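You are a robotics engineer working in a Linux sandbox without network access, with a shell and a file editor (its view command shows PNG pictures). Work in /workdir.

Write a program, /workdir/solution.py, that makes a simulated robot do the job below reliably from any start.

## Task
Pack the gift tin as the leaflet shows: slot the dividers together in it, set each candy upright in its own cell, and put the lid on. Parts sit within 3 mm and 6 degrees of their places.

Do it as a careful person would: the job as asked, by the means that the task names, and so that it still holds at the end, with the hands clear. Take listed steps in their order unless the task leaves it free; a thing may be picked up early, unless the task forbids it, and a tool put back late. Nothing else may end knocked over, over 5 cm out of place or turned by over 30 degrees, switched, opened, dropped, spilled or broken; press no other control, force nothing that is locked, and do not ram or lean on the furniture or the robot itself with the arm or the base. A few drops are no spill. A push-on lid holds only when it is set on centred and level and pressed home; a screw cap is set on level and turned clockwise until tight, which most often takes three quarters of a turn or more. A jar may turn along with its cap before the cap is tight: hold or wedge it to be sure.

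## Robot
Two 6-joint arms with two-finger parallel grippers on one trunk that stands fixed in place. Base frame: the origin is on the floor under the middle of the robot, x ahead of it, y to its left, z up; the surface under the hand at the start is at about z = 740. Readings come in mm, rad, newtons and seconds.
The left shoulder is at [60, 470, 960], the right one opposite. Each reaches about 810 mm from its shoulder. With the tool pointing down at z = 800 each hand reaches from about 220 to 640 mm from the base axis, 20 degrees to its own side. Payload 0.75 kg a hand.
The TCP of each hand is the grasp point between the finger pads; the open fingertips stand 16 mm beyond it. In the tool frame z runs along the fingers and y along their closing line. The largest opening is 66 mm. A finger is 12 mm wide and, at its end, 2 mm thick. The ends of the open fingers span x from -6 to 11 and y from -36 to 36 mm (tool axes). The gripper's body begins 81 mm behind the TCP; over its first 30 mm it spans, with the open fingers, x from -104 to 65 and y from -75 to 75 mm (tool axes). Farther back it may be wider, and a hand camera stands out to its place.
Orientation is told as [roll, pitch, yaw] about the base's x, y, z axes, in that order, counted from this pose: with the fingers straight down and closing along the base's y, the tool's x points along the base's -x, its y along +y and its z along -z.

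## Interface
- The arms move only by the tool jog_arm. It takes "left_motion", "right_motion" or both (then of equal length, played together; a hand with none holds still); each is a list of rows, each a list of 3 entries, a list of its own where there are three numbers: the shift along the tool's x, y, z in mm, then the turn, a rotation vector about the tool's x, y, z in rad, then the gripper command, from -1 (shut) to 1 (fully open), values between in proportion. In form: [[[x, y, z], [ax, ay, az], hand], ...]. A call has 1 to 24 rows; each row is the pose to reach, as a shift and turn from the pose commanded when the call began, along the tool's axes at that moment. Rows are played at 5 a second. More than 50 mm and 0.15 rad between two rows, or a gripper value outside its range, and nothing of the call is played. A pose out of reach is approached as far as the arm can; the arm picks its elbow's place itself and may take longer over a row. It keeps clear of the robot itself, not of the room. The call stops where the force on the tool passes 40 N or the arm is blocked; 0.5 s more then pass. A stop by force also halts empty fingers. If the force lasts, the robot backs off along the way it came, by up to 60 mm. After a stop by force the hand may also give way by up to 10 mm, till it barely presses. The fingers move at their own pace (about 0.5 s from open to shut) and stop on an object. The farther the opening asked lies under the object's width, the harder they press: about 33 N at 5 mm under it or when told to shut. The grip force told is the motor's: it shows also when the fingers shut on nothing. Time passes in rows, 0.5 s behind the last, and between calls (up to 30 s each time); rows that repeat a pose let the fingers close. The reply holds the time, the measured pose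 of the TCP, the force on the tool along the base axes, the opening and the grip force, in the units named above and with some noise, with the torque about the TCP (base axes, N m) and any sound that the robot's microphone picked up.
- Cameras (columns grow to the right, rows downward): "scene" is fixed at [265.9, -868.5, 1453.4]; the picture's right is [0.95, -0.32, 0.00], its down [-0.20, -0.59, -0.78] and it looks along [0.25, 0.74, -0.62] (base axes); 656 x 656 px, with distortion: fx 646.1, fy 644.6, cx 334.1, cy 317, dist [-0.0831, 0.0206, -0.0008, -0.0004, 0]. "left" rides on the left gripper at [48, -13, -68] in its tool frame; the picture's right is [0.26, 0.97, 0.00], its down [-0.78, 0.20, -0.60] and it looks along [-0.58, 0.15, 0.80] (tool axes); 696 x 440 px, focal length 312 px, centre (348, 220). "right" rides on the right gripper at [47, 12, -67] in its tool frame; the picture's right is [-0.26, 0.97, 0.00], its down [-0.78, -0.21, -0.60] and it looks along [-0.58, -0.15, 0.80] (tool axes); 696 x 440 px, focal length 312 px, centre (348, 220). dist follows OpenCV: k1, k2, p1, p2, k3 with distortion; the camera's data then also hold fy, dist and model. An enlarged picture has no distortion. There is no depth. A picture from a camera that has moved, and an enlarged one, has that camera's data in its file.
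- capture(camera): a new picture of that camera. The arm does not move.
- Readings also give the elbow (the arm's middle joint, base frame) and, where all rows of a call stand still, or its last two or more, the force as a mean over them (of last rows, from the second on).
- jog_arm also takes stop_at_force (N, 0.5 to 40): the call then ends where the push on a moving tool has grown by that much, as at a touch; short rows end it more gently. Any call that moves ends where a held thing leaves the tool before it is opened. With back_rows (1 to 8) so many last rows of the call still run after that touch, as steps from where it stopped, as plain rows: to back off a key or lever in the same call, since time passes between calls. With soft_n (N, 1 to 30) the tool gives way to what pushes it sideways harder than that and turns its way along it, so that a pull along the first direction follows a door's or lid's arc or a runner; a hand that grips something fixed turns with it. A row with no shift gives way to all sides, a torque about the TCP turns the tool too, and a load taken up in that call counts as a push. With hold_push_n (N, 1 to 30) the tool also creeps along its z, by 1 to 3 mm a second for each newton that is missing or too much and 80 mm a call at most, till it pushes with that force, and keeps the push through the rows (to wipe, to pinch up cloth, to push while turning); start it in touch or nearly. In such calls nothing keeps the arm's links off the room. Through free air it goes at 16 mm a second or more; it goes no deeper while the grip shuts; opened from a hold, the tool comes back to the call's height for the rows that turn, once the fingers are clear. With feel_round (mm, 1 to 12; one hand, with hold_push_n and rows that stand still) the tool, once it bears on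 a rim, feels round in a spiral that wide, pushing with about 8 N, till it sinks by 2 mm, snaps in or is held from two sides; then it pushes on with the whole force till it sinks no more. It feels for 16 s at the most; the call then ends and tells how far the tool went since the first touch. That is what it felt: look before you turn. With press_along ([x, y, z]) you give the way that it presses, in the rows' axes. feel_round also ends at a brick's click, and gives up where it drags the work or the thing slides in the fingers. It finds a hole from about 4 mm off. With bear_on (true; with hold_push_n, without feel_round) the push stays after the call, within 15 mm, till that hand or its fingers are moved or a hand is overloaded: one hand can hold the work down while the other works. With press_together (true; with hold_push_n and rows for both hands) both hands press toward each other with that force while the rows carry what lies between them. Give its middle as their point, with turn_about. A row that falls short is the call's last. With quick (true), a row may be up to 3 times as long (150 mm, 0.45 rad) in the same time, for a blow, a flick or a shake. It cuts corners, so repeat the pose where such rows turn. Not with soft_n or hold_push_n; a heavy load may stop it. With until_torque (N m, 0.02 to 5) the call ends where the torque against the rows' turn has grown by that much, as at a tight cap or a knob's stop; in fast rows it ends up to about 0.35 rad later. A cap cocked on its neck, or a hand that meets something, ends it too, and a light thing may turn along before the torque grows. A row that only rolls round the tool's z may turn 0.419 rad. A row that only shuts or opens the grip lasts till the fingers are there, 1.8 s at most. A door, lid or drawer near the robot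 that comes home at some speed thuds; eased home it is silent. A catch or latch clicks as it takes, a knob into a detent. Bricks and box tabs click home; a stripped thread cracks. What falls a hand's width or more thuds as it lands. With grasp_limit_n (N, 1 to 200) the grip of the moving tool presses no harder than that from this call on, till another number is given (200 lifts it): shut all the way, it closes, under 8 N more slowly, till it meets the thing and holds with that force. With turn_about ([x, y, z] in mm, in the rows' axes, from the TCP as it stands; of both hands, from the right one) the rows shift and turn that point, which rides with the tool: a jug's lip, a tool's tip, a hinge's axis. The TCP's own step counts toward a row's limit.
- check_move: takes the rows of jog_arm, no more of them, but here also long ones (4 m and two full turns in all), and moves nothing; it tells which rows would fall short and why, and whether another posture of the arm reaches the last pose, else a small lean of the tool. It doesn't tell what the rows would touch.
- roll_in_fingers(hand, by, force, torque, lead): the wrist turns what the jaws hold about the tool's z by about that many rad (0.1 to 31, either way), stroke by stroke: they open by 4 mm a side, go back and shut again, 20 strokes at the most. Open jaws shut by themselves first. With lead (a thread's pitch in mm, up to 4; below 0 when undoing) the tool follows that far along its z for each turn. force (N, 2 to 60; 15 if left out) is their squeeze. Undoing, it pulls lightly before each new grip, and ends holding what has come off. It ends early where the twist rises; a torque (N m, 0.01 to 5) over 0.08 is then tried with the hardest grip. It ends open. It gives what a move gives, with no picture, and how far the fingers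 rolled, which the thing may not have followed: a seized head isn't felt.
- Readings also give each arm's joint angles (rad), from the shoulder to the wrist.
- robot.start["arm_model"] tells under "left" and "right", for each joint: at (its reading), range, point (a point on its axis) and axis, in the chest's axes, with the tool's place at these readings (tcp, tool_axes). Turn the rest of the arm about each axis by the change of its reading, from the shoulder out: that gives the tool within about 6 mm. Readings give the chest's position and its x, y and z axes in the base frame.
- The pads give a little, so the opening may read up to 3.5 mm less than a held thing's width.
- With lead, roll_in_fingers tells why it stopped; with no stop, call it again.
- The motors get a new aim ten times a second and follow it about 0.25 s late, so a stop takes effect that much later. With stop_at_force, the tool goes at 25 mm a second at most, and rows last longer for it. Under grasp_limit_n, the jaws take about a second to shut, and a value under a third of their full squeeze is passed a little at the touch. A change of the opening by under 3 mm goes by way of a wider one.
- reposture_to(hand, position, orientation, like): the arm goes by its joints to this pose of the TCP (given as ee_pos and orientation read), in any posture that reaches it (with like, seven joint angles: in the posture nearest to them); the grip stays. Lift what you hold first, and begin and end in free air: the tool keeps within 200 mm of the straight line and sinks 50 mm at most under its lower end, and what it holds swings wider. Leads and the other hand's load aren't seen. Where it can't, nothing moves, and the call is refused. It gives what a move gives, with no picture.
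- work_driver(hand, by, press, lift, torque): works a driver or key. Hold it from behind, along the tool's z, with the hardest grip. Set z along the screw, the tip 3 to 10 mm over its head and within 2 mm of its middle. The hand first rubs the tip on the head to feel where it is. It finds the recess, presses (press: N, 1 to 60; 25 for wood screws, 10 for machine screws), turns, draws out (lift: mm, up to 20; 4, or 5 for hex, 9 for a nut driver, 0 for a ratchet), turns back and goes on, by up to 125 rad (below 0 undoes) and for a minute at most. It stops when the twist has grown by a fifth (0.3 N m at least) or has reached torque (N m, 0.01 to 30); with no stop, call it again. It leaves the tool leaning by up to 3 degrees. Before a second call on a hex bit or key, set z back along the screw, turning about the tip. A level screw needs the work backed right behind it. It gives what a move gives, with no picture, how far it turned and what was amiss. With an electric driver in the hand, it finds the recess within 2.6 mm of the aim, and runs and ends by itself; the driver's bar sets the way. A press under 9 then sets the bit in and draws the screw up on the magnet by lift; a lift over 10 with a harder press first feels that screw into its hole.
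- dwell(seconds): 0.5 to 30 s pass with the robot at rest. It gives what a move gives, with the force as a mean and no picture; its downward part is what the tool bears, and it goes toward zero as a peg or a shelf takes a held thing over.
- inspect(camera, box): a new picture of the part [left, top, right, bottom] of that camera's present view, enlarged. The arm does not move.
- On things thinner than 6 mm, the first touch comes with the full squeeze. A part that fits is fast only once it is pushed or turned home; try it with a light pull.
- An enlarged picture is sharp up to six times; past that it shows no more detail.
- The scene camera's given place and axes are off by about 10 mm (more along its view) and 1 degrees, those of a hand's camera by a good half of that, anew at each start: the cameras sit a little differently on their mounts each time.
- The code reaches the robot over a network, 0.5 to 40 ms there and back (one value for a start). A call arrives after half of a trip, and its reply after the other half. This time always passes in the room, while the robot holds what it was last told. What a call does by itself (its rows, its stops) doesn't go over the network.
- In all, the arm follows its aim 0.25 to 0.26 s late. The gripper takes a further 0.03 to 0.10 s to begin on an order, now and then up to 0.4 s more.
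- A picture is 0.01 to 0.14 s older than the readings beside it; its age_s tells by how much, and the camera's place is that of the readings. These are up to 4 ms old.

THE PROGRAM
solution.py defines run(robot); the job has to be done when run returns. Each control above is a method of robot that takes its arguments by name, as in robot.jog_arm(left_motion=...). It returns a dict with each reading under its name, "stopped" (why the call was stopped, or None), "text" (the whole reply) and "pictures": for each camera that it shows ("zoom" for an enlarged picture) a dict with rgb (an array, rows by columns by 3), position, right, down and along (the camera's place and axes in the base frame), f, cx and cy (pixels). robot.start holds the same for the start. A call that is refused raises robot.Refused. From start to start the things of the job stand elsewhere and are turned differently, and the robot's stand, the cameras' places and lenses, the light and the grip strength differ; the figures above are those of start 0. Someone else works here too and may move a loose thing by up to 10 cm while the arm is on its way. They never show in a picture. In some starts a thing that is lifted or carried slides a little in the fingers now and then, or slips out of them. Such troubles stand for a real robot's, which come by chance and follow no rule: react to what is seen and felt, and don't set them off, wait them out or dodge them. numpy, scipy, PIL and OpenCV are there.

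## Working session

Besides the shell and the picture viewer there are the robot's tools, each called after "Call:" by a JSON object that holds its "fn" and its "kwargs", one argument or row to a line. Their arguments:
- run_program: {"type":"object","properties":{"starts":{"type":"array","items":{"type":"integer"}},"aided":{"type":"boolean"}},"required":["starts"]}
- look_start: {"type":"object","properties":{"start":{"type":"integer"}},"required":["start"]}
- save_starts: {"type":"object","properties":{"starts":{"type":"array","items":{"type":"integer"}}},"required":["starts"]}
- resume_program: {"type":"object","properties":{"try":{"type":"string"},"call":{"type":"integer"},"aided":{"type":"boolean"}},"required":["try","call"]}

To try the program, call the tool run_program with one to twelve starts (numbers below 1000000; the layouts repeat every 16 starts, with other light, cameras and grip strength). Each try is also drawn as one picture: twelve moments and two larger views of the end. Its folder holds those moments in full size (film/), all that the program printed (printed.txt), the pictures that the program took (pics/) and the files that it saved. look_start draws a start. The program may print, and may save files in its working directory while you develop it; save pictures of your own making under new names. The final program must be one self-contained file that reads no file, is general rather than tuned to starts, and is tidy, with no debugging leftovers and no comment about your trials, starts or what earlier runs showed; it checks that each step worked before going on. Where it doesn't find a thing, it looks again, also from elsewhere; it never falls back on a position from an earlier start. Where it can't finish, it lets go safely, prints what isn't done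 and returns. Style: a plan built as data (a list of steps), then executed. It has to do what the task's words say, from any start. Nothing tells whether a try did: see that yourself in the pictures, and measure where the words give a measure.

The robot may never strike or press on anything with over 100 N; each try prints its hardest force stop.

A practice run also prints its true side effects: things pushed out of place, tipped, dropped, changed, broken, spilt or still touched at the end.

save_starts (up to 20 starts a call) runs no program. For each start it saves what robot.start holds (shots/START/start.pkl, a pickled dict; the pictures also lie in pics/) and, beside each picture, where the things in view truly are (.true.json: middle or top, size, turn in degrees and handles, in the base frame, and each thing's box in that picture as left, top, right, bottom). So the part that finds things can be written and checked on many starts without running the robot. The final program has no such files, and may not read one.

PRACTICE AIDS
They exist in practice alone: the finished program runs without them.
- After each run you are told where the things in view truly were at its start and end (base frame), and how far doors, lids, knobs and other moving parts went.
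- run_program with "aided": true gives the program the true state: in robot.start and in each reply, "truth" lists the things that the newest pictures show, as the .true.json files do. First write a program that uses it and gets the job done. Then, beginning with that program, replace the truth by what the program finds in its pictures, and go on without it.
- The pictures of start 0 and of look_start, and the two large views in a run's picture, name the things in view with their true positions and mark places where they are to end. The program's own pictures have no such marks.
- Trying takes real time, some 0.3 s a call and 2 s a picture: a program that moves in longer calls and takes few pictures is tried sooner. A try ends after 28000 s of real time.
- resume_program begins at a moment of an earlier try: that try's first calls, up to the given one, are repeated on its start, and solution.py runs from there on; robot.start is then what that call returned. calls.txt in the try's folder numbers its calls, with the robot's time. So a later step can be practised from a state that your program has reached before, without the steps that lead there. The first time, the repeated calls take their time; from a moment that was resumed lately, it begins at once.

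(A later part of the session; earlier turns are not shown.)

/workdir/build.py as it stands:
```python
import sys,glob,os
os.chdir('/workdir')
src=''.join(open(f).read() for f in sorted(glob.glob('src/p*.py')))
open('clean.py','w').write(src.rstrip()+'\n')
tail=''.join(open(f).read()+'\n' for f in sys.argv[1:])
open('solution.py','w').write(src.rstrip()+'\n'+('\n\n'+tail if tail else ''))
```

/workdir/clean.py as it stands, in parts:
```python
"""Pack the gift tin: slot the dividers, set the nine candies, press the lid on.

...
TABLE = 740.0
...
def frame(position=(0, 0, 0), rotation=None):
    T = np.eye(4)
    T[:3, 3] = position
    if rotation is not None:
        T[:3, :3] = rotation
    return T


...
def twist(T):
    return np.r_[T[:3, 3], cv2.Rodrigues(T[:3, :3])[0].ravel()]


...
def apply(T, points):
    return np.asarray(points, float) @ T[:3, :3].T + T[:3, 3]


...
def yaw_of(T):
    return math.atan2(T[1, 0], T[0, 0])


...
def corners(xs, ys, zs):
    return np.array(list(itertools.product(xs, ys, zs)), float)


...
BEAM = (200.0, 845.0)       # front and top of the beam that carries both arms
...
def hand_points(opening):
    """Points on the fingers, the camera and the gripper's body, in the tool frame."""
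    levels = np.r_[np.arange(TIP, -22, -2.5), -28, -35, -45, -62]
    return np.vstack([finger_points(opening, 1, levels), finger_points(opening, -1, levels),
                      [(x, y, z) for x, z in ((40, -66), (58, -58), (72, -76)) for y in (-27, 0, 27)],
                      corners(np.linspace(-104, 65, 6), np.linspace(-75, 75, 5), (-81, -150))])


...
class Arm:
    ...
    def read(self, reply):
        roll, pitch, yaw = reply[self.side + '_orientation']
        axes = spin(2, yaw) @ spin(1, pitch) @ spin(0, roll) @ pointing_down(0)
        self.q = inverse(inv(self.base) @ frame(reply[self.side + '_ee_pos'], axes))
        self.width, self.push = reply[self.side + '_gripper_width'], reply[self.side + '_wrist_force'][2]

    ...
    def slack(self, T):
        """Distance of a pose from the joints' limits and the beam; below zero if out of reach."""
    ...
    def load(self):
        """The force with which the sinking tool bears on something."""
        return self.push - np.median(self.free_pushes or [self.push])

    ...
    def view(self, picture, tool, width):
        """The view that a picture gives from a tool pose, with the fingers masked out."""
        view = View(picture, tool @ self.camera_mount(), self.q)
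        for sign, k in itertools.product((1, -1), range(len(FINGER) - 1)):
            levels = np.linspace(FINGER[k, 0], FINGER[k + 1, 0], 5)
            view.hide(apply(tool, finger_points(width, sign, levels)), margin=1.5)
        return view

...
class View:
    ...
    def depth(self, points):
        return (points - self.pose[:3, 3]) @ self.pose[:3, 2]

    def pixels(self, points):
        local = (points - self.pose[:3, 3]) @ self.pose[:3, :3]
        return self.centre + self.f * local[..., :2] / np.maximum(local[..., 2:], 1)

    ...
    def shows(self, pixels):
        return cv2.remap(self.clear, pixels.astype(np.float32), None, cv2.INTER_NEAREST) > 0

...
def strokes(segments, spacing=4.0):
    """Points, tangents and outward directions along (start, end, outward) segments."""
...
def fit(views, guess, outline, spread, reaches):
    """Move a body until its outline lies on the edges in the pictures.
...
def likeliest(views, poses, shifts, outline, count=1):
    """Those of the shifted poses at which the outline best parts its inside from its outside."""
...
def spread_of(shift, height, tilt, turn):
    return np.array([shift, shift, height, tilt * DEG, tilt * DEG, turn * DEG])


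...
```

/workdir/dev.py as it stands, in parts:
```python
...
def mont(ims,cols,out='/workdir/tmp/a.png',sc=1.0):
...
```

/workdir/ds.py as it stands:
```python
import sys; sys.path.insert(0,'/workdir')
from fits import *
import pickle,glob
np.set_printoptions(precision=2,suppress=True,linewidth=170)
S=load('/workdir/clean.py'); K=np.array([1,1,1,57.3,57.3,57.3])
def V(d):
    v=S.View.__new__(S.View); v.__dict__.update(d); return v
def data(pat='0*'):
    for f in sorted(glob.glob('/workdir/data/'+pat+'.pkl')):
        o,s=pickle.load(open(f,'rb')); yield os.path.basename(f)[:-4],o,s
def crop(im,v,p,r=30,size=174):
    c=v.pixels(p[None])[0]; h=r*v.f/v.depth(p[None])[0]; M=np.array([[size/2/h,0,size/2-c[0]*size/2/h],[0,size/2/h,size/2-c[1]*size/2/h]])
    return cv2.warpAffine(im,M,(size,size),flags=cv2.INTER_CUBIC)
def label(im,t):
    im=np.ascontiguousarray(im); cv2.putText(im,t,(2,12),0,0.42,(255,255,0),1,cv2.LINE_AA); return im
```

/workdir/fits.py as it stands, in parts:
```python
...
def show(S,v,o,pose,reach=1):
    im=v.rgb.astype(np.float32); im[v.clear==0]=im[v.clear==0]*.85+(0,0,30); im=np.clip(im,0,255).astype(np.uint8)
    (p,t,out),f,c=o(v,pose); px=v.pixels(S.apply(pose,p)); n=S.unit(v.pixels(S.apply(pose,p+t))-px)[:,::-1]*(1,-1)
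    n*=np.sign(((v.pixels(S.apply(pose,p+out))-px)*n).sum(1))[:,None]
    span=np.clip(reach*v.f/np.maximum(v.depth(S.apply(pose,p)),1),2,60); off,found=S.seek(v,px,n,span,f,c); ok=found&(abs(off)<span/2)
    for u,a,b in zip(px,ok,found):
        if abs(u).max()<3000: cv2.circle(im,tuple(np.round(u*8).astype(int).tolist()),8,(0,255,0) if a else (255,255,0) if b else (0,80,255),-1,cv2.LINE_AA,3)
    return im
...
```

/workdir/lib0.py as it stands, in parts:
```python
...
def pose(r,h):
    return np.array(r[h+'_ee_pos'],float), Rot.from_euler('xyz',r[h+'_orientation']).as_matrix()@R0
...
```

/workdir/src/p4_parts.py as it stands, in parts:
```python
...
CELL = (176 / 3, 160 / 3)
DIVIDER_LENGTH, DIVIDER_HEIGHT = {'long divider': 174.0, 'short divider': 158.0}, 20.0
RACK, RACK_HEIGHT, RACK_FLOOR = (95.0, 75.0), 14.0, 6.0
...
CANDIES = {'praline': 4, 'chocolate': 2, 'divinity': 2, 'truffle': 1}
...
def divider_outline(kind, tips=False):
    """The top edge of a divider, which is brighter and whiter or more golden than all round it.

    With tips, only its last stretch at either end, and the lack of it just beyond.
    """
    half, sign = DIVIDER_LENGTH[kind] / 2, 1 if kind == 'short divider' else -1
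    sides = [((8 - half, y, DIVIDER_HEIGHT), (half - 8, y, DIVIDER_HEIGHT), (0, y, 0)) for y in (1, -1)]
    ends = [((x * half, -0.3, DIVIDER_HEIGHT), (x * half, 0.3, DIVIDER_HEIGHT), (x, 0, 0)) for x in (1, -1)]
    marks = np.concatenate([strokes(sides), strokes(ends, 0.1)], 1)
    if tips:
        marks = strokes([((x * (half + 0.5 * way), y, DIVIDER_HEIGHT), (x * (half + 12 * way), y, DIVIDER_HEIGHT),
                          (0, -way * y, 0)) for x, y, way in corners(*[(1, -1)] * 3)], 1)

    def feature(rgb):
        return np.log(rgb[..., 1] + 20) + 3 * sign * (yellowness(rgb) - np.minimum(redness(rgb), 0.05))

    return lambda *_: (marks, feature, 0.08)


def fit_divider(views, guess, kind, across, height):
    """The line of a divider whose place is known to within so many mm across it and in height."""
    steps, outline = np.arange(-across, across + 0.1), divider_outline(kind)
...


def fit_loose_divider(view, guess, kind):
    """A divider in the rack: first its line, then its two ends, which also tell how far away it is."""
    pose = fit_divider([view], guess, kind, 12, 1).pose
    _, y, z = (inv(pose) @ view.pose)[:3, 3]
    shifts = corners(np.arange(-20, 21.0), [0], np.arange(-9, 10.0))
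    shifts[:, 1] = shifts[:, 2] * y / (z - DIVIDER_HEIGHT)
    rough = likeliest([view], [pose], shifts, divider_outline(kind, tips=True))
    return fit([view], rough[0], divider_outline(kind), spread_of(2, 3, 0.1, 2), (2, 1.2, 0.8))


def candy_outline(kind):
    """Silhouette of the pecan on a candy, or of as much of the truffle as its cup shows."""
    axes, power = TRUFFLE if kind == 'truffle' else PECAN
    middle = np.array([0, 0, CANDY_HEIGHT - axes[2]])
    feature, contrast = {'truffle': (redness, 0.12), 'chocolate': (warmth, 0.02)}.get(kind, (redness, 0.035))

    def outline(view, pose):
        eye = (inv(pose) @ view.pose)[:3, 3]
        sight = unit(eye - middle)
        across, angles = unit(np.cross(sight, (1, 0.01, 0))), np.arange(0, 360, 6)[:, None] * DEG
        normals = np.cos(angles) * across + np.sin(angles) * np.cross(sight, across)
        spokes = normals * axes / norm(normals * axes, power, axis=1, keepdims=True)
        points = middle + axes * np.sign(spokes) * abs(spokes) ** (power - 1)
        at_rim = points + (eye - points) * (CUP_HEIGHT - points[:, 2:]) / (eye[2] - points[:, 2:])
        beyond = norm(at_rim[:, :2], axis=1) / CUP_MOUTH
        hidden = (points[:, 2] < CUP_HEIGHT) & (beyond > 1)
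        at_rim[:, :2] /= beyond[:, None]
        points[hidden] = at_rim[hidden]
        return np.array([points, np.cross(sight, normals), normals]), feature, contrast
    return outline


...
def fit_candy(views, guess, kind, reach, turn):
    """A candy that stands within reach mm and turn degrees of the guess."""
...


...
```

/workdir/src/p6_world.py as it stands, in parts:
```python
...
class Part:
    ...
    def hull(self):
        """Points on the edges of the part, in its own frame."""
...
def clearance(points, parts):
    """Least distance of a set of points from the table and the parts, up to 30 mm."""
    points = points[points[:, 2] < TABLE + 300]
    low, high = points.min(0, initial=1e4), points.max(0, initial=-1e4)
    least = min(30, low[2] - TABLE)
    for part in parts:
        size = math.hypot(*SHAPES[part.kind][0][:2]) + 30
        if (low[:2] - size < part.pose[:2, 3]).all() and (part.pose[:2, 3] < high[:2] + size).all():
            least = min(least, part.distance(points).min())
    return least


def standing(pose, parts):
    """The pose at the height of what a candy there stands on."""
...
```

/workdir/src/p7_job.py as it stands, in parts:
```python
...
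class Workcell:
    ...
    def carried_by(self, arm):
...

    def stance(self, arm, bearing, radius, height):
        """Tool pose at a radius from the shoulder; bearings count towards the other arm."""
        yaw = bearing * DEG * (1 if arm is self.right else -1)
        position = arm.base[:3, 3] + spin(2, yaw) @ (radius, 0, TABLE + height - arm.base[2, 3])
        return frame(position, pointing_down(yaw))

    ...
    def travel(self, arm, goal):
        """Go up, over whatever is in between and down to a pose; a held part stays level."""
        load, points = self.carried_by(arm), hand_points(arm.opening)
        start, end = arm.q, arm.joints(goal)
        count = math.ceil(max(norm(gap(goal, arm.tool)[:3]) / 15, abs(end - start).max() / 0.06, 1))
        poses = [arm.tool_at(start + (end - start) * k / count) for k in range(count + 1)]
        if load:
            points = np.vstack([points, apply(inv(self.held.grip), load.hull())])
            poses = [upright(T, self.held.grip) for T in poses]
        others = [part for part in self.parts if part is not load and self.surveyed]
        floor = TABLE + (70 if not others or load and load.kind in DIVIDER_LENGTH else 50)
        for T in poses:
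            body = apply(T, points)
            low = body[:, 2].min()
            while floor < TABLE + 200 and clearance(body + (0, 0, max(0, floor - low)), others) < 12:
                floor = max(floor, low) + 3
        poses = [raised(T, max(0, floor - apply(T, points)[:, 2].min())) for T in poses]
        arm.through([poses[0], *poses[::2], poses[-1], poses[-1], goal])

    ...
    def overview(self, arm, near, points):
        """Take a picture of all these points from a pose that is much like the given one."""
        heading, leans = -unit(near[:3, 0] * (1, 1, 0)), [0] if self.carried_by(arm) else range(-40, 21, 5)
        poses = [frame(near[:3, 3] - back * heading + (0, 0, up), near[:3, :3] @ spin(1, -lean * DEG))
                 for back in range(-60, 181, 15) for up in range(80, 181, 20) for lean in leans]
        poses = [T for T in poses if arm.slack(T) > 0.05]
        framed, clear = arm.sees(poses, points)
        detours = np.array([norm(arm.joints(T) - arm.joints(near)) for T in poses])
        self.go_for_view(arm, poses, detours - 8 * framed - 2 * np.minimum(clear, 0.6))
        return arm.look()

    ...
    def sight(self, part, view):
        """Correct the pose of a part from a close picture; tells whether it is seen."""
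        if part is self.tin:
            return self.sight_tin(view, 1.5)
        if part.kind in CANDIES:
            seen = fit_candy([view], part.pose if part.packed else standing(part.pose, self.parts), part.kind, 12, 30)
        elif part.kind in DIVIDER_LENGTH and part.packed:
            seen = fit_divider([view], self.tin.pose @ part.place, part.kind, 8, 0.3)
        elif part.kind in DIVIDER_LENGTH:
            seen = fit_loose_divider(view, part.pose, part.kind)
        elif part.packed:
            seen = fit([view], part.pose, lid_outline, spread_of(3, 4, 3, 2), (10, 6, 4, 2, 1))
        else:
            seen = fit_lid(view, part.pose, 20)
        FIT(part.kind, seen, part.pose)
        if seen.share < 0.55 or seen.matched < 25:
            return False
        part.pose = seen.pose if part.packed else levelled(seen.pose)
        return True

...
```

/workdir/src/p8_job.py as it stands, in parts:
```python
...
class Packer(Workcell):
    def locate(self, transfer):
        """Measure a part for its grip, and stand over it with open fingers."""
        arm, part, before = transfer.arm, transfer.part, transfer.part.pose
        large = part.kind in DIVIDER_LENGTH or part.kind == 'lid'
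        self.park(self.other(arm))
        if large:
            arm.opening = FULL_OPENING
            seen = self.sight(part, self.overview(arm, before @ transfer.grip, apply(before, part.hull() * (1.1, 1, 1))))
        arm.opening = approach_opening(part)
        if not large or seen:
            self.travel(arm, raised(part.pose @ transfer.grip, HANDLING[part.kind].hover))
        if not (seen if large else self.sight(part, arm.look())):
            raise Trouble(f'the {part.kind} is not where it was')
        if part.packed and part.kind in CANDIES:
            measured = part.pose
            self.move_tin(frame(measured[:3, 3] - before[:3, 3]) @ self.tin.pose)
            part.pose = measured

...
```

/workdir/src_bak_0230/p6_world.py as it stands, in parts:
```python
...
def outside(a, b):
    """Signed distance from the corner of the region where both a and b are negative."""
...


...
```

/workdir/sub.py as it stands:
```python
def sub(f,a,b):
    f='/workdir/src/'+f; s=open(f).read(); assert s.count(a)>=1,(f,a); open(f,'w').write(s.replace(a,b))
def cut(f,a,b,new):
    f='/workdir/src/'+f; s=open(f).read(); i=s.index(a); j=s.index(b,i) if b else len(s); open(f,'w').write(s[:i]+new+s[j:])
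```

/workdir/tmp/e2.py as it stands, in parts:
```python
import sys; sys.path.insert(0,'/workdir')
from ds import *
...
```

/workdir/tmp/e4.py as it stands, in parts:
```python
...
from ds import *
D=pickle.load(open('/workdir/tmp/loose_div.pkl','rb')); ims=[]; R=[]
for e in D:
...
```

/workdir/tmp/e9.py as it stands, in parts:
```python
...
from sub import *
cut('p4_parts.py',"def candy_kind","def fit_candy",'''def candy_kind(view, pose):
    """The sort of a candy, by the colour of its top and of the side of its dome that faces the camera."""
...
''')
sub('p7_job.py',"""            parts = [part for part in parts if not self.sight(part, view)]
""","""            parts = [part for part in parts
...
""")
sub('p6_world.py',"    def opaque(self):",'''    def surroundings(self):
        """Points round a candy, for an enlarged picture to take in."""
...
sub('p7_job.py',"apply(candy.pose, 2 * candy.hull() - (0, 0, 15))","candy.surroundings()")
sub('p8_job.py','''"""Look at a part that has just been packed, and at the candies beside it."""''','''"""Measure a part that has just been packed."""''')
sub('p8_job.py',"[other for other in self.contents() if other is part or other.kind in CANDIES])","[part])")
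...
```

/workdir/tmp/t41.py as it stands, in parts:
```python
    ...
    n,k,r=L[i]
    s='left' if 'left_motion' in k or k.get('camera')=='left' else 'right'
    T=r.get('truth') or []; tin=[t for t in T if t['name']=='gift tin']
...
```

View /workdir/tmp/a.png

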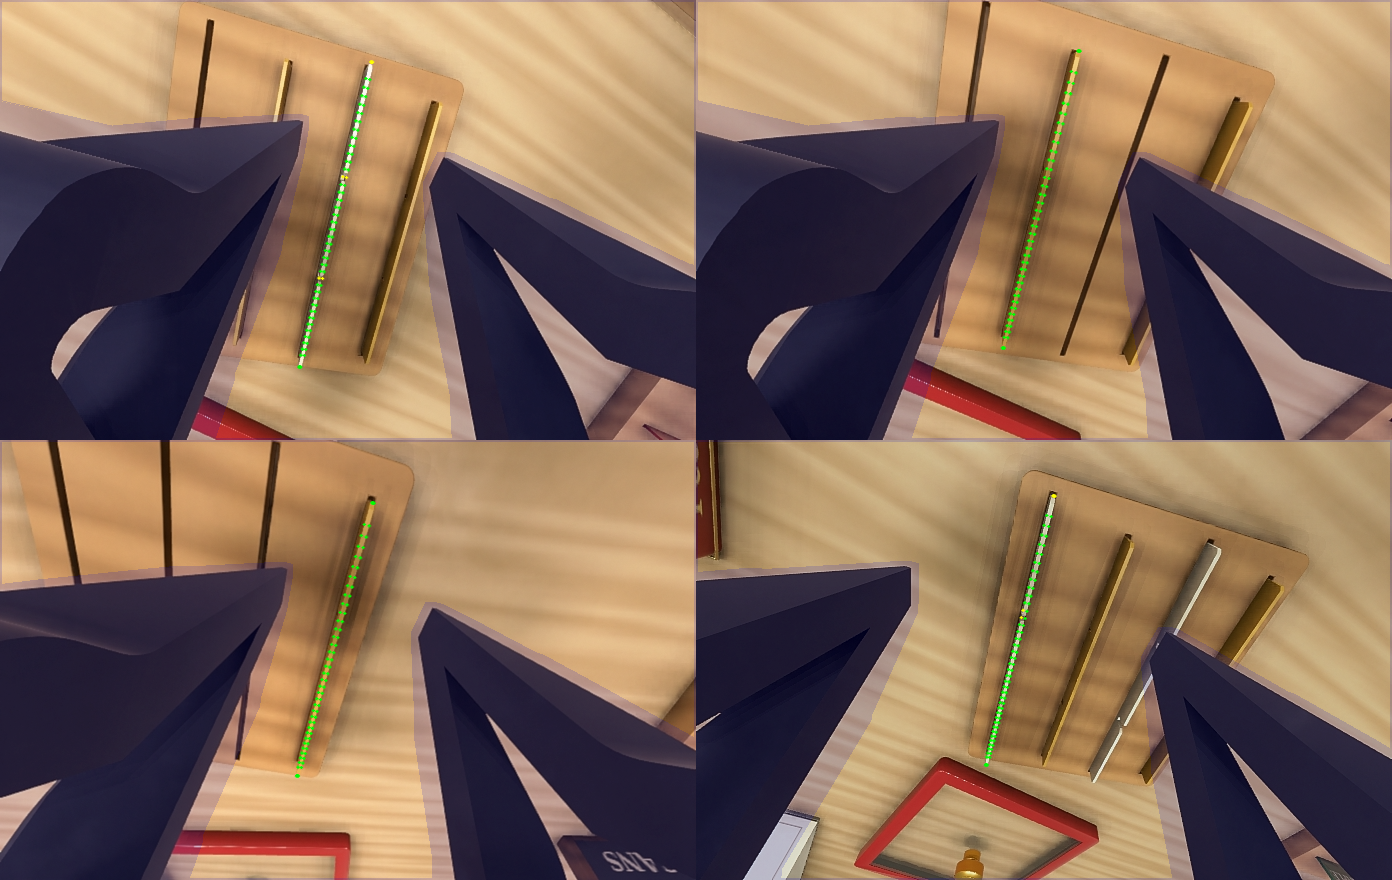

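```bash
cd /workdir && cat > tmp/ed1.py <<'E'
import sys; sys.path.insert(0,'/workdir')
from sub import *
cut('p4_parts.py',"    sides = [((8 - half","    def feature(rgb):\n        return np.log",'''    top, tip = DIVIDER_HEIGHT, DIVIDER_HEIGHT - DIVIDER_CHAMFER
    sides = [((8 - half, y, top), (half - 8, y, top), (0, y, 0)) for y in (1, -1)]
    ends = [((x * half, -0.3, tip), (x * half, 0.3, tip), (x, 0, 0)) for x in (1, -1)]
    marks = np.concatenate([strokes(sides), strokes(ends, 0.1)], 1)
    if tips:
        marks = strokes([((x * (half + 0.5 * way), y, tip), (x * (half + 12 * way), y, tip), (0, -way * y, 0))
                         for x, y, way in corners(*[(1, -1)] * 3)], 1)

''')
sub('p4_parts.py',"DIVIDER_LENGTH, DIVIDER_HEIGHT = {'long divider': 174.0, 'short divider': 158.0}, 20.0","DIVIDER_LENGTH, DIVIDER_HEIGHT, DIVIDER_CHAMFER = {'long divider': 174.0, 'short divider': 158.0}, 20.0, 2.5")
E
python tmp/ed1.py && python build.py && python tmp/e2.py
```

```text
20 211 long divider moved [ 1.53 -0.18] alt [ 1.23 -0.86] z -0.2 1.0 [ True  True] [-0.07 -0.07]
23 289 short divider moved [-0.82  3.16] alt [-0.73  0.6 ] z 2.5 0.91 [ True  True] [-1.7  -1.84]
25 601 long divider moved [ 7.55 -1.3 ] alt [-0.07  0.09] z -1.2 0.91 [ True  True] [-2.  -2.5]
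27 447 short divider moved [-2.23 -7.8 ] alt [-0.14 -0.23] z -7.8 0.47 [ True  True] [0.07 1.8 ]
32 218 long divider moved [0.53 1.91] alt [-0.82  0.92] z 1.7 0.92 [ True  True] [-2.1  -2.06]
32 397 short divider moved [-3.11  4.97] alt [ 0.05 -0.1 ] z 5.5 0.99 [ True  True] [ 1.41 -0.05]
33 178 long divider moved [-3.98  5.16] alt [-0.36 -1.11] z 5.6 0.97 [ True  True] [-1.53 -2.13]
33 543 short divider moved [-0.24  3.65] alt [ 0.02 -0.06] z 3.8 1.0 [ True  True] [-0.08 -2.5 ]
36 235 long divider moved [ 2.55 -1.63] alt [ 1.5  -1.14] z -1.6 0.98 [False  True] [-2.03 -0.16]
41 240 long divider moved [-9.1  -0.78] alt [0.06 0.03] z -0.6 0.98 [ True  True] [-1.71 -1.68]
41 806 long divider moved [-13.49  -9.2 ] alt [ 2.33 -2.16] z -8.7 0.5 [False False] [-5. -5.]
41 876 long divider moved [-3.34 -8.87] alt [ 1.67 -1.86] z -8.6 0.5 [False False] [ 4.9  -3.75]
41 946 long divider moved [-3.68 -8.67] alt [ 1.09 -1.28] z -8.4 0.5 [False False] [ 4.53 -3.61]
45 336 short divider moved [-5.53  6.02] alt [ 0.04 -0.07] z 6.0 1.0 [ True  True] [ 0.56 -0.07]
[-0.02  1.22  0.   -0.03  1.06  0.99] [3.65 4.15 0.76 1.12 3.97 1.  ]
```

```bash
cd /workdir && cat > tmp/e5.py <<'E'
import sys,re; sys.path.insert(0,'/workdir')
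from ds import *
D=pickle.load(open('/workdir/tmp/loose_div.pkl','rb')); R=[]
for e in D:
    v=V(e['view']); k=e['kind']; r=S.fit_loose_divider(v,e['guess'],k); z=None
    lines=open(f"/workdir/runs/{e['run']}/notes.txt").read().split('\n'); i=next(i for i,l in enumerate(lines) if l.startswith(f"[{e['call']}]") and 'fit' in l)
    L=pickle.load(open(f"/workdir/runs/{e['run']}/log.pkl",'rb'))
    for l in lines[i:]:
        w=l.replace('[',' ').replace(']',' ').split()
        if 'TROUBLE' in l: break
        if len(w)>2 and w[1]=='home': 
            z=float(w[8]); T=L[int(w[0])][2]['truth']; tin=[t for t in T if t['name']=='gift tin'][0]
            break
    if z is not None: 
        eye=(S.inv(r.pose)@v.pose)[:3,3]; R.append((r.pose[2,3]-e['pose'][2,3],z-3,r.pose[2,3]-746,abs(eye[0])-S.DIVIDER_LENGTH[k]/2))
R=np.array(R); print(len(R),R.mean(0),R.std(0),np.corrcoef(R.T)[0,1],np.polyfit(R[:,0],R[:,1],1)); print(R[np.argsort(R[:,0])][[0,1,2,3,4,5,-6,-5,-4,-3,-2,-1]]); print(np.corrcoef(R.T))
E
python tmp/e5.py
```

```text
81 [1.42 0.17 1.36 2.61] [ 1.57  1.42  1.56 20.47] -0.646734878812961 [-0.58  1.  ]
[[ -2.08   1.3   -1.97   7.55]
 [ -1.81   2.7   -1.21 -27.96]
 [ -1.63   0.6   -1.62  11.68]
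 [ -1.54   2.1   -0.87  17.94]
 [ -1.08   4.9   -1.09 -24.52]
 [ -0.9    1.1   -0.96 -10.08]
 [  3.65   0.3    3.82  35.24]
 [  4.21  -1.9    4.66   6.14]
 [  4.29  -1.2    4.17  16.23]
 [  4.36  -2.2    3.99   9.9 ]
 [  4.97   0.     5.46  48.5 ]
 [  6.02  -0.4    6.01  63.27]]
[[ 1.   -0.65  0.98  0.55]
 [-0.65  1.   -0.58 -0.24]
 [ 0.98 -0.58  1.    0.57]
 [ 0.55 -0.24  0.57  1.  ]]
```

```bash
cd /workdir && cat > tmp/ed1.py <<'E'
import sys; sys.path.insert(0,'/workdir')
from sub import *
cut('p4_parts.py','def fit_loose_divider(','def candy_outline','''def fit_loose_divider(view, guess, kind):
    """A divider in the rack: first its line, then both ends, whatever its apparent length."""
    pose = fit_divider([view], guess, kind, 12, 0.5).pose
    sight = (inv(pose) @ view.pose)[:3, 3] - (0, 0, DIVIDER_HEIGHT)
    shifts = np.array([(along, 0, 0) + up * sight / sight[2] for along in range(-20, 21) for up in range(-7, 8)])
    rough = likeliest([view], [pose], shifts, divider_outline(kind, tips=True))
    seen = fit([view], rough[0], divider_outline(kind), spread_of(2, 3, 0.1, 2), (2, 1.2, 0.8))
    seen.pose = seen.pose @ frame((guess[2, 3] - seen.pose[2, 3]) * sight / sight[2])
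    return seen


''')
E
python tmp/ed1.py && python build.py && cat > tmp/e5.py <<'E'
import sys,re; sys.path.insert(0,'/workdir')
from ds import *
D=pickle.load(open('/workdir/tmp/loose_div.pkl','rb')); R=[]
for e in D:
    v=V(e['view']); k=e['kind']; r=S.fit_loose_divider(v,e['guess'],k); d=S.twist(S.inv(e['pose'])@r.pose)
    lines=open(f"/workdir/runs/{e['run']}/notes.txt").read().split('\n'); i=next(i for i,l in enumerate(lines) if l.startswith(f"[{e['call']}]") and 'fit' in l)
    L=pickle.load(open(f"/workdir/runs/{e['run']}/log.pkl",'rb'))
    def truth(c,name): return [t for t in next(r['truth'] for _,_,r in L[c::-1] if r.get('truth')) if name in t['name']]
    def tool(c): 
        n,kk,rr=L[c]; s='left' if 'left_motion' in kk else 'right'; return rr[s+'_orientation'][2]
    g=None
    for l in lines[i:]:
        w=l.replace('[',' ').replace(']',' ').split()
        if 'TROUBLE' in l: break
        if len(w)>2 and w[1]=='gripped': g=int(w[0])
        if len(w)>2 and w[1]=='rim':
            c=int(w[0]); tin=truth(c,'gift tin')
            if not tin: break
            tin=tin[0]; t=max(truth(c,k),key=lambda t:t['centre'][2]); yaw=S.yaw_of(e['pose'])+tool(c)-tool(g); u=np.array([np.cos(yaw),np.sin(yaw)]); ty=np.radians(t['yaw']); uu=np.array([np.cos(ty),np.sin(ty)]); uu*=np.sign(uu@u)
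            al=(np.array(t['centre'][:2])-tin['centre'][:2])@uu; R.append((d[0],al,float(w[6]),d[1],d[2])); break
R=np.array(R); print(len(R),'old rms %.2f new rms %.2f'%(np.sqrt((R[:,1]**2).mean()),np.sqrt(((R[:,1]-R[:,0])**2).mean())),'max old',abs(R[:,1]).max(),'new',np.sort(abs(R[:,1]-R[:,0]))[-5:],abs(R[:,3:]).max(0))
E
python tmp/e5.py
```

```text
88 old rms 1.99 new rms 1.71 max old 9.31616530703912 new [3.33 3.52 3.61 3.72 4.05] [0.1  0.89]
```

```bash
cd /workdir && cat > tmp/slips.py <<'E'
import pickle,sys,glob,re,numpy as np
for d in sorted(sum((glob.glob('/workdir/runs/'+p+'_*') for p in sys.argv[1:]),[])):
    L=pickle.load(open(d+'/log.pkl','rb')); ev=[]; g=None; n=0; o=[]
    for l in open(d+'/notes.txt'):
        w=l.replace('[',' ').replace(']',' ').split()
        if len(w)<3: continue
        if w[1]=='gripped': g=(int(w[0]),w[2])
        if g and (w[1] in('put','TROUBLE!','TROUBLE')): ev.append((*g,int(w[0]))); g=None
    for a,kind,b in ev:
        s='left' if 'left_motion' in L[a][1] else 'right'; prev=None; n+=1
        for i in range(a,b+1):
            nm,k,r=L[i]
            if nm!='jog_arm' or s+'_motion' not in k or not r.get('truth'): continue
            p=np.array(r[s+'_ee_pos']); T=[t for t in r['truth'] if kind in t['name'] and (kind!='tin' or t['name']=='gift tin')]
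            if not T: continue
            t=min(T,key=lambda t:np.linalg.norm(t['centre']-p)); dz=p[2]-t['centre'][2]; cur=(dz,t.get('tilt',0),r[s+'_gripper_width'],p)
            if prev and i<a+6 and (dz-prev[0]>5.5 or abs(cur[2]-prev[2])>1.2): o.append('#%d %s call%d(+%d) dz%+.0f tilt%d w%.1f->%.1f way%.0f'%(n,kind,i,i-a,dz-prev[0],cur[1],prev[2],cur[2],np.linalg.norm(p-prev[3])))
            elif prev and i>=a+6 and (dz-prev[0]>4 or abs(cur[2]-prev[2])>1.2): o.append('#%d %s call%d(+%d) dz%+.0f tilt%d w%.1f->%.1f way%.0f'%(n,kind,i,i-a,dz-prev[0],cur[1],prev[2],cur[2],np.linalg.norm(p-prev[3])))
            prev=cur
    print(d[-11:],len(ev),' | '.join(o[:4]))
E
python tmp/slips.py 030 032 033
```

```text
030_start20 19 #12 praline call556(+1) dz+20 tilt0 w32.3->6.6 way20
030_start21 16 #15 chocolate call728(+1) dz+20 tilt0 w32.4->6.4 way20
030_start22 20 
030_start23 13 #8 praline call404(+1) dz+20 tilt0 w32.9->5.4 way20 | #9 praline call464(+2) dz+6 tilt2 w33.0->33.0 way344 | #10 praline call509(+2) dz+99 tilt82 w32.2->8.5 way268 | #13 praline call655(+1) dz+4 tilt9 w32.3->30.3 way41
030_start24 2 #1 praline call93(+1) dz+11 tilt0 w31.9->2.6 way12
030_start25 5 #1 divinity call94(+2) dz+9 tilt1 w32.9->32.9 way330
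030_start26 9 #1 chocolate call91(+2) dz+54 tilt81 w33.3->10.6 way36
030_start27 6 
030_start28 20 #3 chocolate call139(+1) dz+15 tilt0 w32.2->1.0 way15
030_start29 11 
030_start30 13 #1 divinity call90(+1) dz+7 tilt0 w30.3->7.4 way7 | #10 praline call507(+1) dz+3 tilt10 w32.4->30.4 way30
030_start31 13 
032_start32 19 #1 praline call160(+18) dz-2 tilt28 w33.4->31.5 way3
032_start39 0 
033_start33 18 #11 praline call828(+2) dz+9 tilt0 w32.2->32.2 way156 | #12 chocolate call870(+2) dz+9 tilt1 w32.5->32.5 way351
033_start35 3 
033_start36 12 #12 praline call608(+2) dz+48 tilt142 w32.3->0.0 way198
033_start37 20 
033_start39 24 #9 praline call487(+2) dz+6 tilt1 w32.5->32.5 way335 | #14 chocolate call739(+2) dz+7 tilt1 w32.0->32.0 way111
033_start40 20 
033_start41 4 
033_start42 17 #15 truffle call799(+2) dz+7 tilt0 w32.2->32.2 way194
033_start43 18 
033_start44 20 #14 praline call622(+3) dz+6 tilt2 w32.5->32.5 way121 | #20 lid call876(+3) dz+7 tilt1 w24.9->24.9 way367
033_start45 17 
033_start47 26 
```

```bash
cd /workdir && show(){ awk -v a=$2 -v b=$3 '{n=substr($1,2)+0; if(n>=a&&n<=b) print}' runs/$1/notes.txt | grep -v '~' | sed 's/  */ /g' | sed -E 's/TRUE.* ([^ ]+\[[^]]*\]\([^)]*\))$/TRUE .. \1/' | cut -c1-150; }; show 033_start33 820 925; echo; show 033_start39 480 530; echo;  show 033_start42 795 850
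```

```text
[826] gripped praline 32.2 [ 1.1 1.13 1.57 -0.4 0.03 -0.62] [ 0.21 -0.39 0.46]
[830] fit tin 203 0.94 [-0.8 0.63 0.09 -0.75 -0.42 0.07]
[832] fit held 57 0.95 [ 0.03 -0.34 -0. -0. -0. -0.42]
[833] fit tin 55 0.87 [-0.84 0.7 -0.62 -0.15 -0.01 0.18]
[833] hover [-0.66 0.86 -1.68 0.6 0.41 0.18]
[851] put praline [-1.61 1. 2.31 0.11 -0.15 -0.23] -0.1
[855] fit tin 386 0.98 [ 1.2 -1.42 0.88 -0.89 -0.06 -0.24]
[856] fit praline 60 1.0 [ 0.03 -0. 0. -0. -0. 0.3 ]
[856] TRUE .. pral[-1 1](0.4 0.8 z18 y1 t0)
[856] sits praline [-1.58 1. 0. 0.15 0.01 0.08]
[856] == pack chocolate 1 1
[856] transfer right chocolate [ 521.55 -325.07] -> [ 294.11 -104.53] lean -20 [0.95 0.79 1.37 0.14 1.34 0.06]
[859] fit chocolate 59 0.98 [ 0.34 2.21 -0. 0. 0. -3.74]
[868] gripped chocolate 32.5 [-0.4 0.54 -0.66 0.03 -0.31 -0.29] [-0.2 -0. 0.46]
[871] fit tin 74 0.97 [-0.12 -0.3 -0.71 -0.16 -0.1 -0.05]
[873] fit held 60 1.0 [-0.24 0.14 -0. -0. 0. -0.23]
[874] fit tin 56 0.88 [-0.65 -0.67 -0.17 0.03 -0.03 0.07]
[874] hover [ 0.71 0.61 0.64 -0.19 -0.06 0.07]
[892] put chocolate [-0.11 0.48 2.14 0.07 0.21 0.08] -1.8
[897] fit tin 411 0.93 [ 0.97 0.46 0.61 -0.48 0.27 0.13]
[898] fit chocolate 53 0.88 [ 0.38 0.12 0. -0. 0. 1.12]
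[898] TRUE .. choc[1 1](0.2 -0.3 z18 y1 t0)
[898] sits chocolate [ 0.27 0.6 0. 0.03 -0.03 1.2 ]
[898] == pack chocolate -1 -1
[898] transfer right chocolate [ 309.15 -312.65] -> [405.07 9.02] lean 10 [0.91 0.92 1.06 0.1 1. 0.03]
[902] fit chocolate 59 0.98 [-2.19 -1.06 -0. 0. -0. 6.15]
[911] gripped chocolate 32.7 [-0.1 -0.37 -0.39 0.44 0.48 -0.26] [-0.48 -0.51 1.06]
[915] fit tin 85 0.99 [-0.92 -0.22 0.08 -0.13 0.07 -0.21]
[917] fit tin 40 0.83 [-1.34 -0.06 0.15 -0. 0.04 0.01]
[917] hover [-1.33 -0.08 -0.07 0.13 -0.02 0.01]

[485] gripped praline 32.5 [ 0.35 1.22 -0.02 0.04 -0.21 0.15] [-0.88 0. 0.2 ]
[489] fit tin 180 0.91 [ 0.58 0.03 0.3 0.6 0.19 -0.22]
[491] fit held 57 0.95 [-0.74 0.14 -0. -0. -0. 0.05]
[492] fit tin 100 0.75 [ 0.01 -0.42 -0.14 0.08 0.01 0.16]
[492] hover [-0. 0.56 -0.62 0.52 0.18 0.16]
[511] put praline [ 0.34 -0.38 2.89 0.28 -0.02 -0.06] 2.7
[515] fit tin 330 0.95 [-0.34 0.64 1.35 0.59 0.21 0.07]
[516] fit praline 59 0.98 [ 0.43 1.24 0. 0. -0. -3.19]
[516] TRUE .. pral[-1 1](1.6 -1.3 z18 y2 t0)
[516] sits praline [ 0.78 0.86 0. 0.08 0.01 -3.26]
[516] == pack praline 1 0
[516] transfer left praline [313.04 -74.01] -> [404.72 48.75] lean -10 [-0.98 0.84 1.24 0.27 0.95 2.04]
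[521] fit praline 57 0.95 [ 0.31 -1.02 -0. -0. -0. 0.9 ]
[529] gripped praline 33.1 [-0.95 0.76 -0.27 -0.08 -0.41 -0.12] [ 0.81 -0.3 0.66]

[797] gripped truffle 32.2 [ 1.24 -0.44 -1.47 0.15 0.72 -0.33] [-1.8 0.64 0.15]
[807] put truffle [ 0.5 0.25 -0.28 0.18 -0.01 0.11] 5.5
[810] transfer right truffle [ 450.03 -159.44] -> [347.72 4.2 ] lean 0 [ 1. 0.94 1.02 0.03 1.21 -1.31]
[812] fit truffle 58 0.97 [ 0.71 -1.02 0. -0. -0. 0.43]
[821] gripped truffle 32.9 [ 1.06 -0.06 0.6 -0.04 0.21 0.02] [-0.22 -0.23 0.28]
[824] fit tin 97 0.9 [-0.03 1.17 -0.64 -0.25 -0.28 -0.26]
[826] fit held 35 0.58 [-0.39 -0.1 0. 0. 0. -0.28]
[827] fit tin 53 0.95 [-0.71 -0.29 -0.23 -0.04 -0.05 0.28]
[827] hover [ 0.09 0.75 0.41 0.1 -0.29 0.28]
[842] put truffle [-0.11 -0.23 1.46 -0.3 0.06 0.04] -0.9
[846] fit tin 360 0.96 [ 1.1 -0.97 -0.13 0.16 -0.53 -0.1 ]
[847] fit truffle 59 0.98 [-0.47 1.38 0. 0. -0. 1.27]
[847] TRUE .. foil[0 0](-0.1 -1.0 z18 y44 t0)
[847] sits truffle [-0.58 1.15 0. 0.02 -0.06 1.31]
[847] == review
[849] fit tin 361 0.95 [-0.09 0.44 -0.17 0.18 -0.52 0.01]
[850] fit divinity 60 1.0 [-0.03 -0.12 0. 0. 0. -0.01]
```

```bash
cd /workdir && show(){ awk -v a=$2 -v b=$3 '{n=substr($1,2)+0; if(n>=a&&n<=b) print}' runs/$1/notes.txt | grep -v '~' | sed 's/  */ /g' | sed -E 's/TRUE.* ([^ ]+\[[^]]*\]\([^)]*\))$/TRUE .. \1/' | cut -c1-190; }; show 033_start36 592 760; python - <<'E'
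import pickle
for run,a,b,k0 in (('033_start36',605,611,'praline'),('030_start23',506,512,'praline')):
  L=pickle.load(open(f'/workdir/runs/{run}/log.pkl','rb'))
  for i in range(a,b):
    n,k,r=L[i]; s='left' if 'left_motion' in k else 'right'
    if n=='jog_arm': print(i,len(k[s+'_motion']),r[s+'_ee_pos'],r[s+'_gripper_width'],r[s+'_grasp_force'],r['stopped'],[(t['centre'],t['tilt']) for t in r['truth'] if k0 in t['name'] and (t['tilt']>3 or abs(t['centre'][0]-r[s+'_ee_pos'][0])+abs(t['centre'][1]-r[s+'_ee_pos'][1])<40)])
E
cat runs/033_start36/printed.txt | tail -5; grep -h -A3 -i 'slip\|slid' runs/0*/calls.txt | head -5
```

```text
[593] fit tin 379 0.94 [ 1.18 1.93 0.1 0.57 -0.01 0.25]
[594] fit praline 60 1.0 [-0.12 0.59 0. -0. 0. -1.65]
[594] TRUE .. pral[-1 1](0.3 -1.2 z18 y-1 t0)
[594] sits praline [-0.01 -0.1 0. 0.11 -0.15 -1.75]
[594] == pack praline 1 -1
[594] transfer right praline [ 356.6 -306.6] -> [421.1 -54.65] lean -10 [ 0.93 0.95 1.02 -0.18 1.19 -1.26]
[596] fit praline 59 0.98 [-3.25 -0.55 -0. -0. -0. 1.51]
[606] gripped praline 32.3 [ 0.01 1.5 1.46 -0.08 0.21 0.39] [-0.67 -0.85 -0.01]
[608] TROUBLE the right arm stopped: stopped in row 12 (right hand): the held thing left the tool; the commanded pose is now the measured one
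[608] TROUBLE! the right arm stopped: stopped in row 12 (right hand): the held thing left the tool; the commanded pose is now the measured one
[619] calib right 233 0.78
[621] calib right 233 0.77
[679] confirm chocolate [ 525.71 -323.34] chocolate 1.0
[681] confirm divinity [ 482.75 -261.17] divinity 1.0
[683] confirm truffle [ 608.57 -120.03] truffle 0.57
[685] confirm divinity [ 386.96 -158.06] divinity 1.0
[687] confirm chocolate [ 517.72 -387.98] chocolate 1.0
[687] stock choc[ 525 -323] divi[ 482 -261] divi[ 384 -159] choc[ 515 -387] MISCOUNT
[745] confirm chocolate [ 525.48 -323.06] chocolate 1.0
[747] confirm chocolate [ 519.62 -386.14] chocolate 1.0
[750] confirm truffle [ 608.41 -120.2 ] truffle 0.5
[752] confirm divinity [ 482.86 -260.8 ] divinity 1.0
[754] confirm divinity [ 386.42 -157.72] divinity 1.0
[754] stock choc[ 524 -322] choc[ 518 -386] divi[ 479 -263] divi[ 384 -159] MISCOUNT
605 2 [354.2, -298.4, 772.8] 48.2 0.1 None [([357.0, -304.0, 759.0], 0)]
606 2 [354.6, -297.4, 772.7] 32.3 16.8 None [([357.0, -304.0, 759.0], 0)]
607 6 [352.9, -296.5, 797.3] 32.3 16.9 None [([355.0, -303.0, 783.0], 1)]
608 17 [414.9, -110.1, 822.0] 0.0 3.1 stopped in row 12 (right hand): the held thing left the tool; the commanded pose is now the measured one [([445.0, -145.0, 760.0], 142)]
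609 2 [415.0, -110.9, 823.0] 6.0 0.2 None [([445.0, -145.0, 760.0], 142)]
610 8 [415.2, -109.9, 896.3] 6.0 0.1 None [([445.0, -145.0, 760.0], 142)]
506 2 [549.3, -164.4, 779.7] 48.2 0.1 None [([551.0, -159.0, 759.0], 0)]
507 2 [548.6, -163.9, 778.9] 32.2 17.5 None [([550.0, -158.0, 759.0], 0)]
508 6 [549.6, -162.1, 806.3] 32.2 17.6 None [([551.0, -156.0, 786.0], 1)]
509 18 [368.5, 22.4, 878.7] 8.5 0.0 stopped in row 13 (right hand): the held thing left the tool; the commanded pose is now the measured one [([398.0, -10.0, 759.0], 82)]
510 2 [370.6, 21.2, 877.2] 14.6 0.0 None [([398.0, -10.0, 759.0], 82)]
511 2 [343.7, 518.4, 971.8] 66.0 0.1 None [([398.0, -10.0, 759.0], 82)]
  File "solution.py", line 1751, in fill
    raise Trouble(f'no {kind} is in sight')
<run_path>.Trouble: no praline is in sight

calls 1249 pics 378 cpu 70
```

```bash
cd /workdir && cat > tmp/f1.py <<'E'
import sys; sys.path.insert(0,'/workdir')
from ds import *
ims=[]
for pat in ('033_start36','030_start26','030_start23'):
  for n,o,s in data(pat):
    sh=s[1] if len(s)>1 else None
    if not sh: continue
    for t in sh['truth']:
        if t.get('tilt',0)>30:
            print(n,t); p=np.array(t['centre']); vs=[V(v) for v in sh['views']]
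            vs=[v for v in vs if v.depth(p[None])[0]>50 and v.shows(v.pixels(p[None])[None])[0,0]]; vs.sort(key=lambda v:v.depth(p[None])[0])
            ims+=[label(crop(v.rgb,v,p,45),n[-2:]+' %.0f'%v.depth(p[None])[0]) for v in vs[:8]]
for n,o,s in data('033_start36'):
    for e in o:
        if e['what']=='confirm' and e['call'] in(683,750,685,679):
            v=V(e['view']); ims.append(label(crop(show(S,v,S.candy_outline(e['kind']),e['pose']),v,e['pose'][:3,3]+(0,0,15),32),str(e['call'])))
mont(ims,8)
E
python tmp/f1.py
```

```text
033_start36 {'name': 'pecan praline', 'centre': [445.0, -145.0, 760.0], 'size': [35.0, 35.0, 30.0], 'yaw': -43.0, 'tilt': 142, 'foot_top_z': [733.0, 787.0]}
030_start26 {'name': 'pecan chocolate', 'centre': [386.0, 96.0, 757.0], 'size': [35.0, 35.0, 30.0], 'yaw': -5.0, 'tilt': 81, 'foot_top_z': [733.0, 780.0]}
```

View /workdir/tmp/a.png

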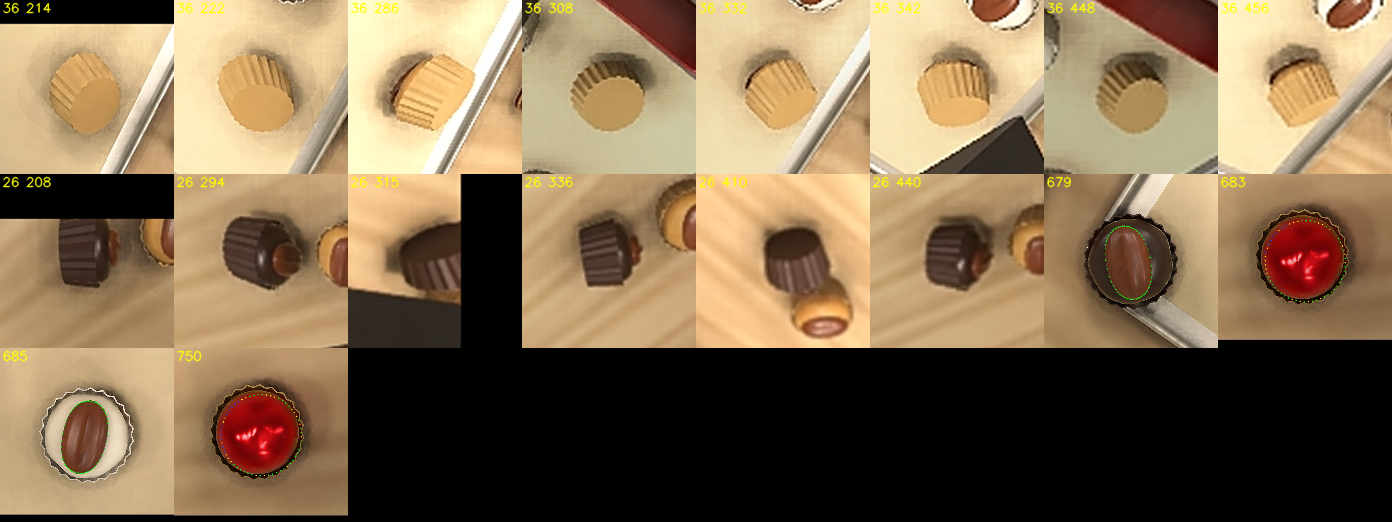

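```bash
cd /workdir && cat > tmp/ed1.py <<'E'
import sys; sys.path.insert(0,'/workdir')
from sub import *
sub('p8_job.py',"large = part.kind in DIVIDER_LENGTH or part.kind == 'lid'","large = part.kind not in CANDIES")
sub('p7_job.py',"""        if part.kind in CANDIES:
            seen = fit_candy([view], part.pose if part.packed else standing(part.pose, self.parts), part.kind, 12, 30)
""","""        if part.kind in CANDIES and part.packed:
            seen = fit_candy([view], part.pose, part.kind, 12, 30)
        elif part.kind in CANDIES:
            seen = fit_candy([view], standing(part.pose, self.parts), part.kind, 21, 45)
""")
sub('p6_world.py','''from the table and the parts, up to 30 mm."""''','''from the table, the beam and the parts, up to 30 mm."""''')
sub('p6_world.py','''    least = min(30, low[2] - TABLE)
''','''    least = min(30, low[2] - TABLE, outside(*(points[:, ::2] - BEAM).T).min(initial=30))
''')
sub('p7_job.py','''        poses = [T for T in poses if arm.slack(T) > 0.05]
        framed''','''        poses = [T for T in poses if arm.slack(T) > 0.05 and clearance(apply(T, self.burden(arm)), []) > 20]
        framed''')
sub('p7_job.py','''    def stance(self''','''    def burden(self, arm):
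        """Points on the part that an arm carries, in the tool frame."""
        return apply(inv(self.held.grip), self.held.part.hull()) if self.carried_by(arm) else np.zeros((0, 3))

    def stance(self''')
sub('p7_job.py','''load, points = self.carried_by(arm), hand_points(arm.opening)''','''load, points = self.carried_by(arm), np.vstack([hand_points(arm.opening), self.burden(arm)])''')
sub('p7_job.py','''            points = np.vstack([points, apply(inv(self.held.grip), load.hull())])
''','')
E
python tmp/ed1.py && python build.py && cat > tmp/e1.py <<'E'
import sys; sys.path.insert(0,'/workdir')
from ds import *
a=[];b=[]
for n,o,s in data():
    a+=[dict(e,run=n) for e in o if e['what']=='held' and e['kind']=='lid']
    b+=[dict(e,run=n) for e in o if e['kind']=='truffle']
pickle.dump(a,open('/workdir/tmp/held_lid.pkl','wb')); pickle.dump(b,open('/workdir/tmp/truffle.pkl','wb')); print(len(a),len(b))
for e in a: print(e['run'][-2:],e['call'],'%.2f'%(e['matched']/e['insight']),'z%.1f'%(S.inv(e['guess'])@e['pose'])[2,3],end=' | ')
print()
for e in b: print(e['run'][-2:],e['call'],e['what'][:4],'%.2f'%(e['matched']/max(1,e['insight'])),end=' | ')
E
python tmp/e1.py
```

```text
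55 74
22 902 0.95 z2.1 | 22 915 0.88 z0.0 | 22 929 0.88 z0.0 | 22 943 0.87 z0.0 | 22 957 0.86 z0.0 | 22 971 0.86 z-0.0 | 22 985 0.86 z0.0 | 22 999 0.86 z-0.0 | 22 1013 0.87 z0.0 | 22 1027 0.87 z0.0 | 22 1041 0.85 z0.0 | 22 1055 0.87 z0.0 | 22 1142 0.92 z2.3 | 22 1156 0.85 z0.0 | 22 1161 0.94 z-0.0 | 22 1186 0.88 z-0.0 | 28 1009 0.89 z2.4 | 28 1014 0.31 z-0.8 | 28 1034 0.89 z0.0 | 32 1226 0.83 z1.0 | 32 1230 0.87 z-0.1 | 32 1251 0.95 z-0.0 | 33 1119 0.88 z1.8 | 33 1124 0.74 z-2.7 | 33 1150 0.69 z0.0 | 37 988 0.93 z1.2 | 37 993 0.93 z0.0 | 37 1008 0.89 z0.0 | 39 1123 0.79 z1.7 | 39 1128 0.76 z-0.0 | 39 1155 0.78 z0.0 | 40 910 0.88 z2.2 | 40 914 0.96 z0.0 | 40 938 0.84 z0.0 | 42 873 0.81 z2.5 | 42 877 0.90 z-0.0 | 42 901 0.90 z-0.0 | 43 866 0.93 z1.3 | 43 871 0.95 z0.0 | 43 896 0.99 z0.0 | 44 875 0.86 z1.7 | 44 880 0.44 z-4.0 | 44 897 0.38 z-2.3 | 44 899 0.37 z-2.4 | 44 903 0.37 z-2.4 | 44 920 0.38 z-2.3 | 44 922 0.49 z-3.8 | 44 926 0.64 z-4.7 | 44 954 0.93 z-1.4 | 45 839 0.86 z1.8 | 45 844 0.93 z-0.0 | 45 864 0.93 z0.0 | 47 1141 0.85 z1.6 | 47 1146 0.96 z0.1 | 47 1161 0.86 z-0.0 | 
20 882 truf 0.57 | 20 895 held 0.88 | 20 920 truf 0.93 | 22 846 truf 0.65 | 22 861 held 0.70 | 22 886 truf 0.70 | 23 106 truf 0.78 | 28 952 truf 0.80 | 28 969 held 0.73 | 28 992 truf 0.88 | 30 168 truf 0.67 | 31 201 truf 0.75 | 32 108 conf 0.70 | 32 682 conf 0.58 | 32 747 conf 0.57 | 32 816 conf 0.57 | 32 1094 conf 0.68 | 32 1103 truf 0.75 | 32 1119 held 0.77 | 32 1143 truf 0.83 | 32 1177 truf 0.67 | 32 1210 truf 0.72 | 39 183 conf 0.70 | 39 280 conf 0.95 | 33 1012 truf 0.95 | 33 1028 held 0.72 | 33 1053 truf 0.93 | 33 1056 truf 0.93 | 36 683 conf 0.57 | 36 750 conf 0.50 | 36 818 conf 0.48 | 36 898 conf 0.80 | 36 965 conf 0.68 | 36 1032 conf 0.68 | 36 1113 conf 0.43 | 36 1180 conf 0.63 | 36 1247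 conf 0.65 | 37 881 truf 0.90 | 37 896 held 0.53 | 37 923 truf 0.78 | 37 928 truf 0.92 | 37 939 held 0.53 | 37 958 truf 1.00 | 37 968 truf 0.82 | 39 129 truf 0.97 | 39 945 truf 1.00 | 39 960 held 0.80 | 39 983 truf 1.00 | 39 993 truf 1.00 | 40 812 truf 0.95 | 40 827 held 0.75 | 40 849 truf 0.92 | 40 854 truf 0.92 | 42 788 truf 0.57 | 42 812 truf 0.97 | 42 826 held 0.58 | 42 847 truf 0.98 | 42 856 truf 0.90 | 43 794 truf 0.85 | 43 831 truf 0.95 | 43 840 truf 0.98 | 44 808 truf 0.98 | 44 824 held 0.63 | 44 848 truf 0.90 | 44 855 truf 0.97 | 45 777 truf 0.63 | 45 793 held 0.40 | 45 813 truf 0.93 | 45 817 truf 0.92 | 47 98 truf 0.93 | 47 957 truf 0.95 | 47 971 held 0.62 | 47 995 truf 0.98 | 47 999 truf 0.98 | 
```

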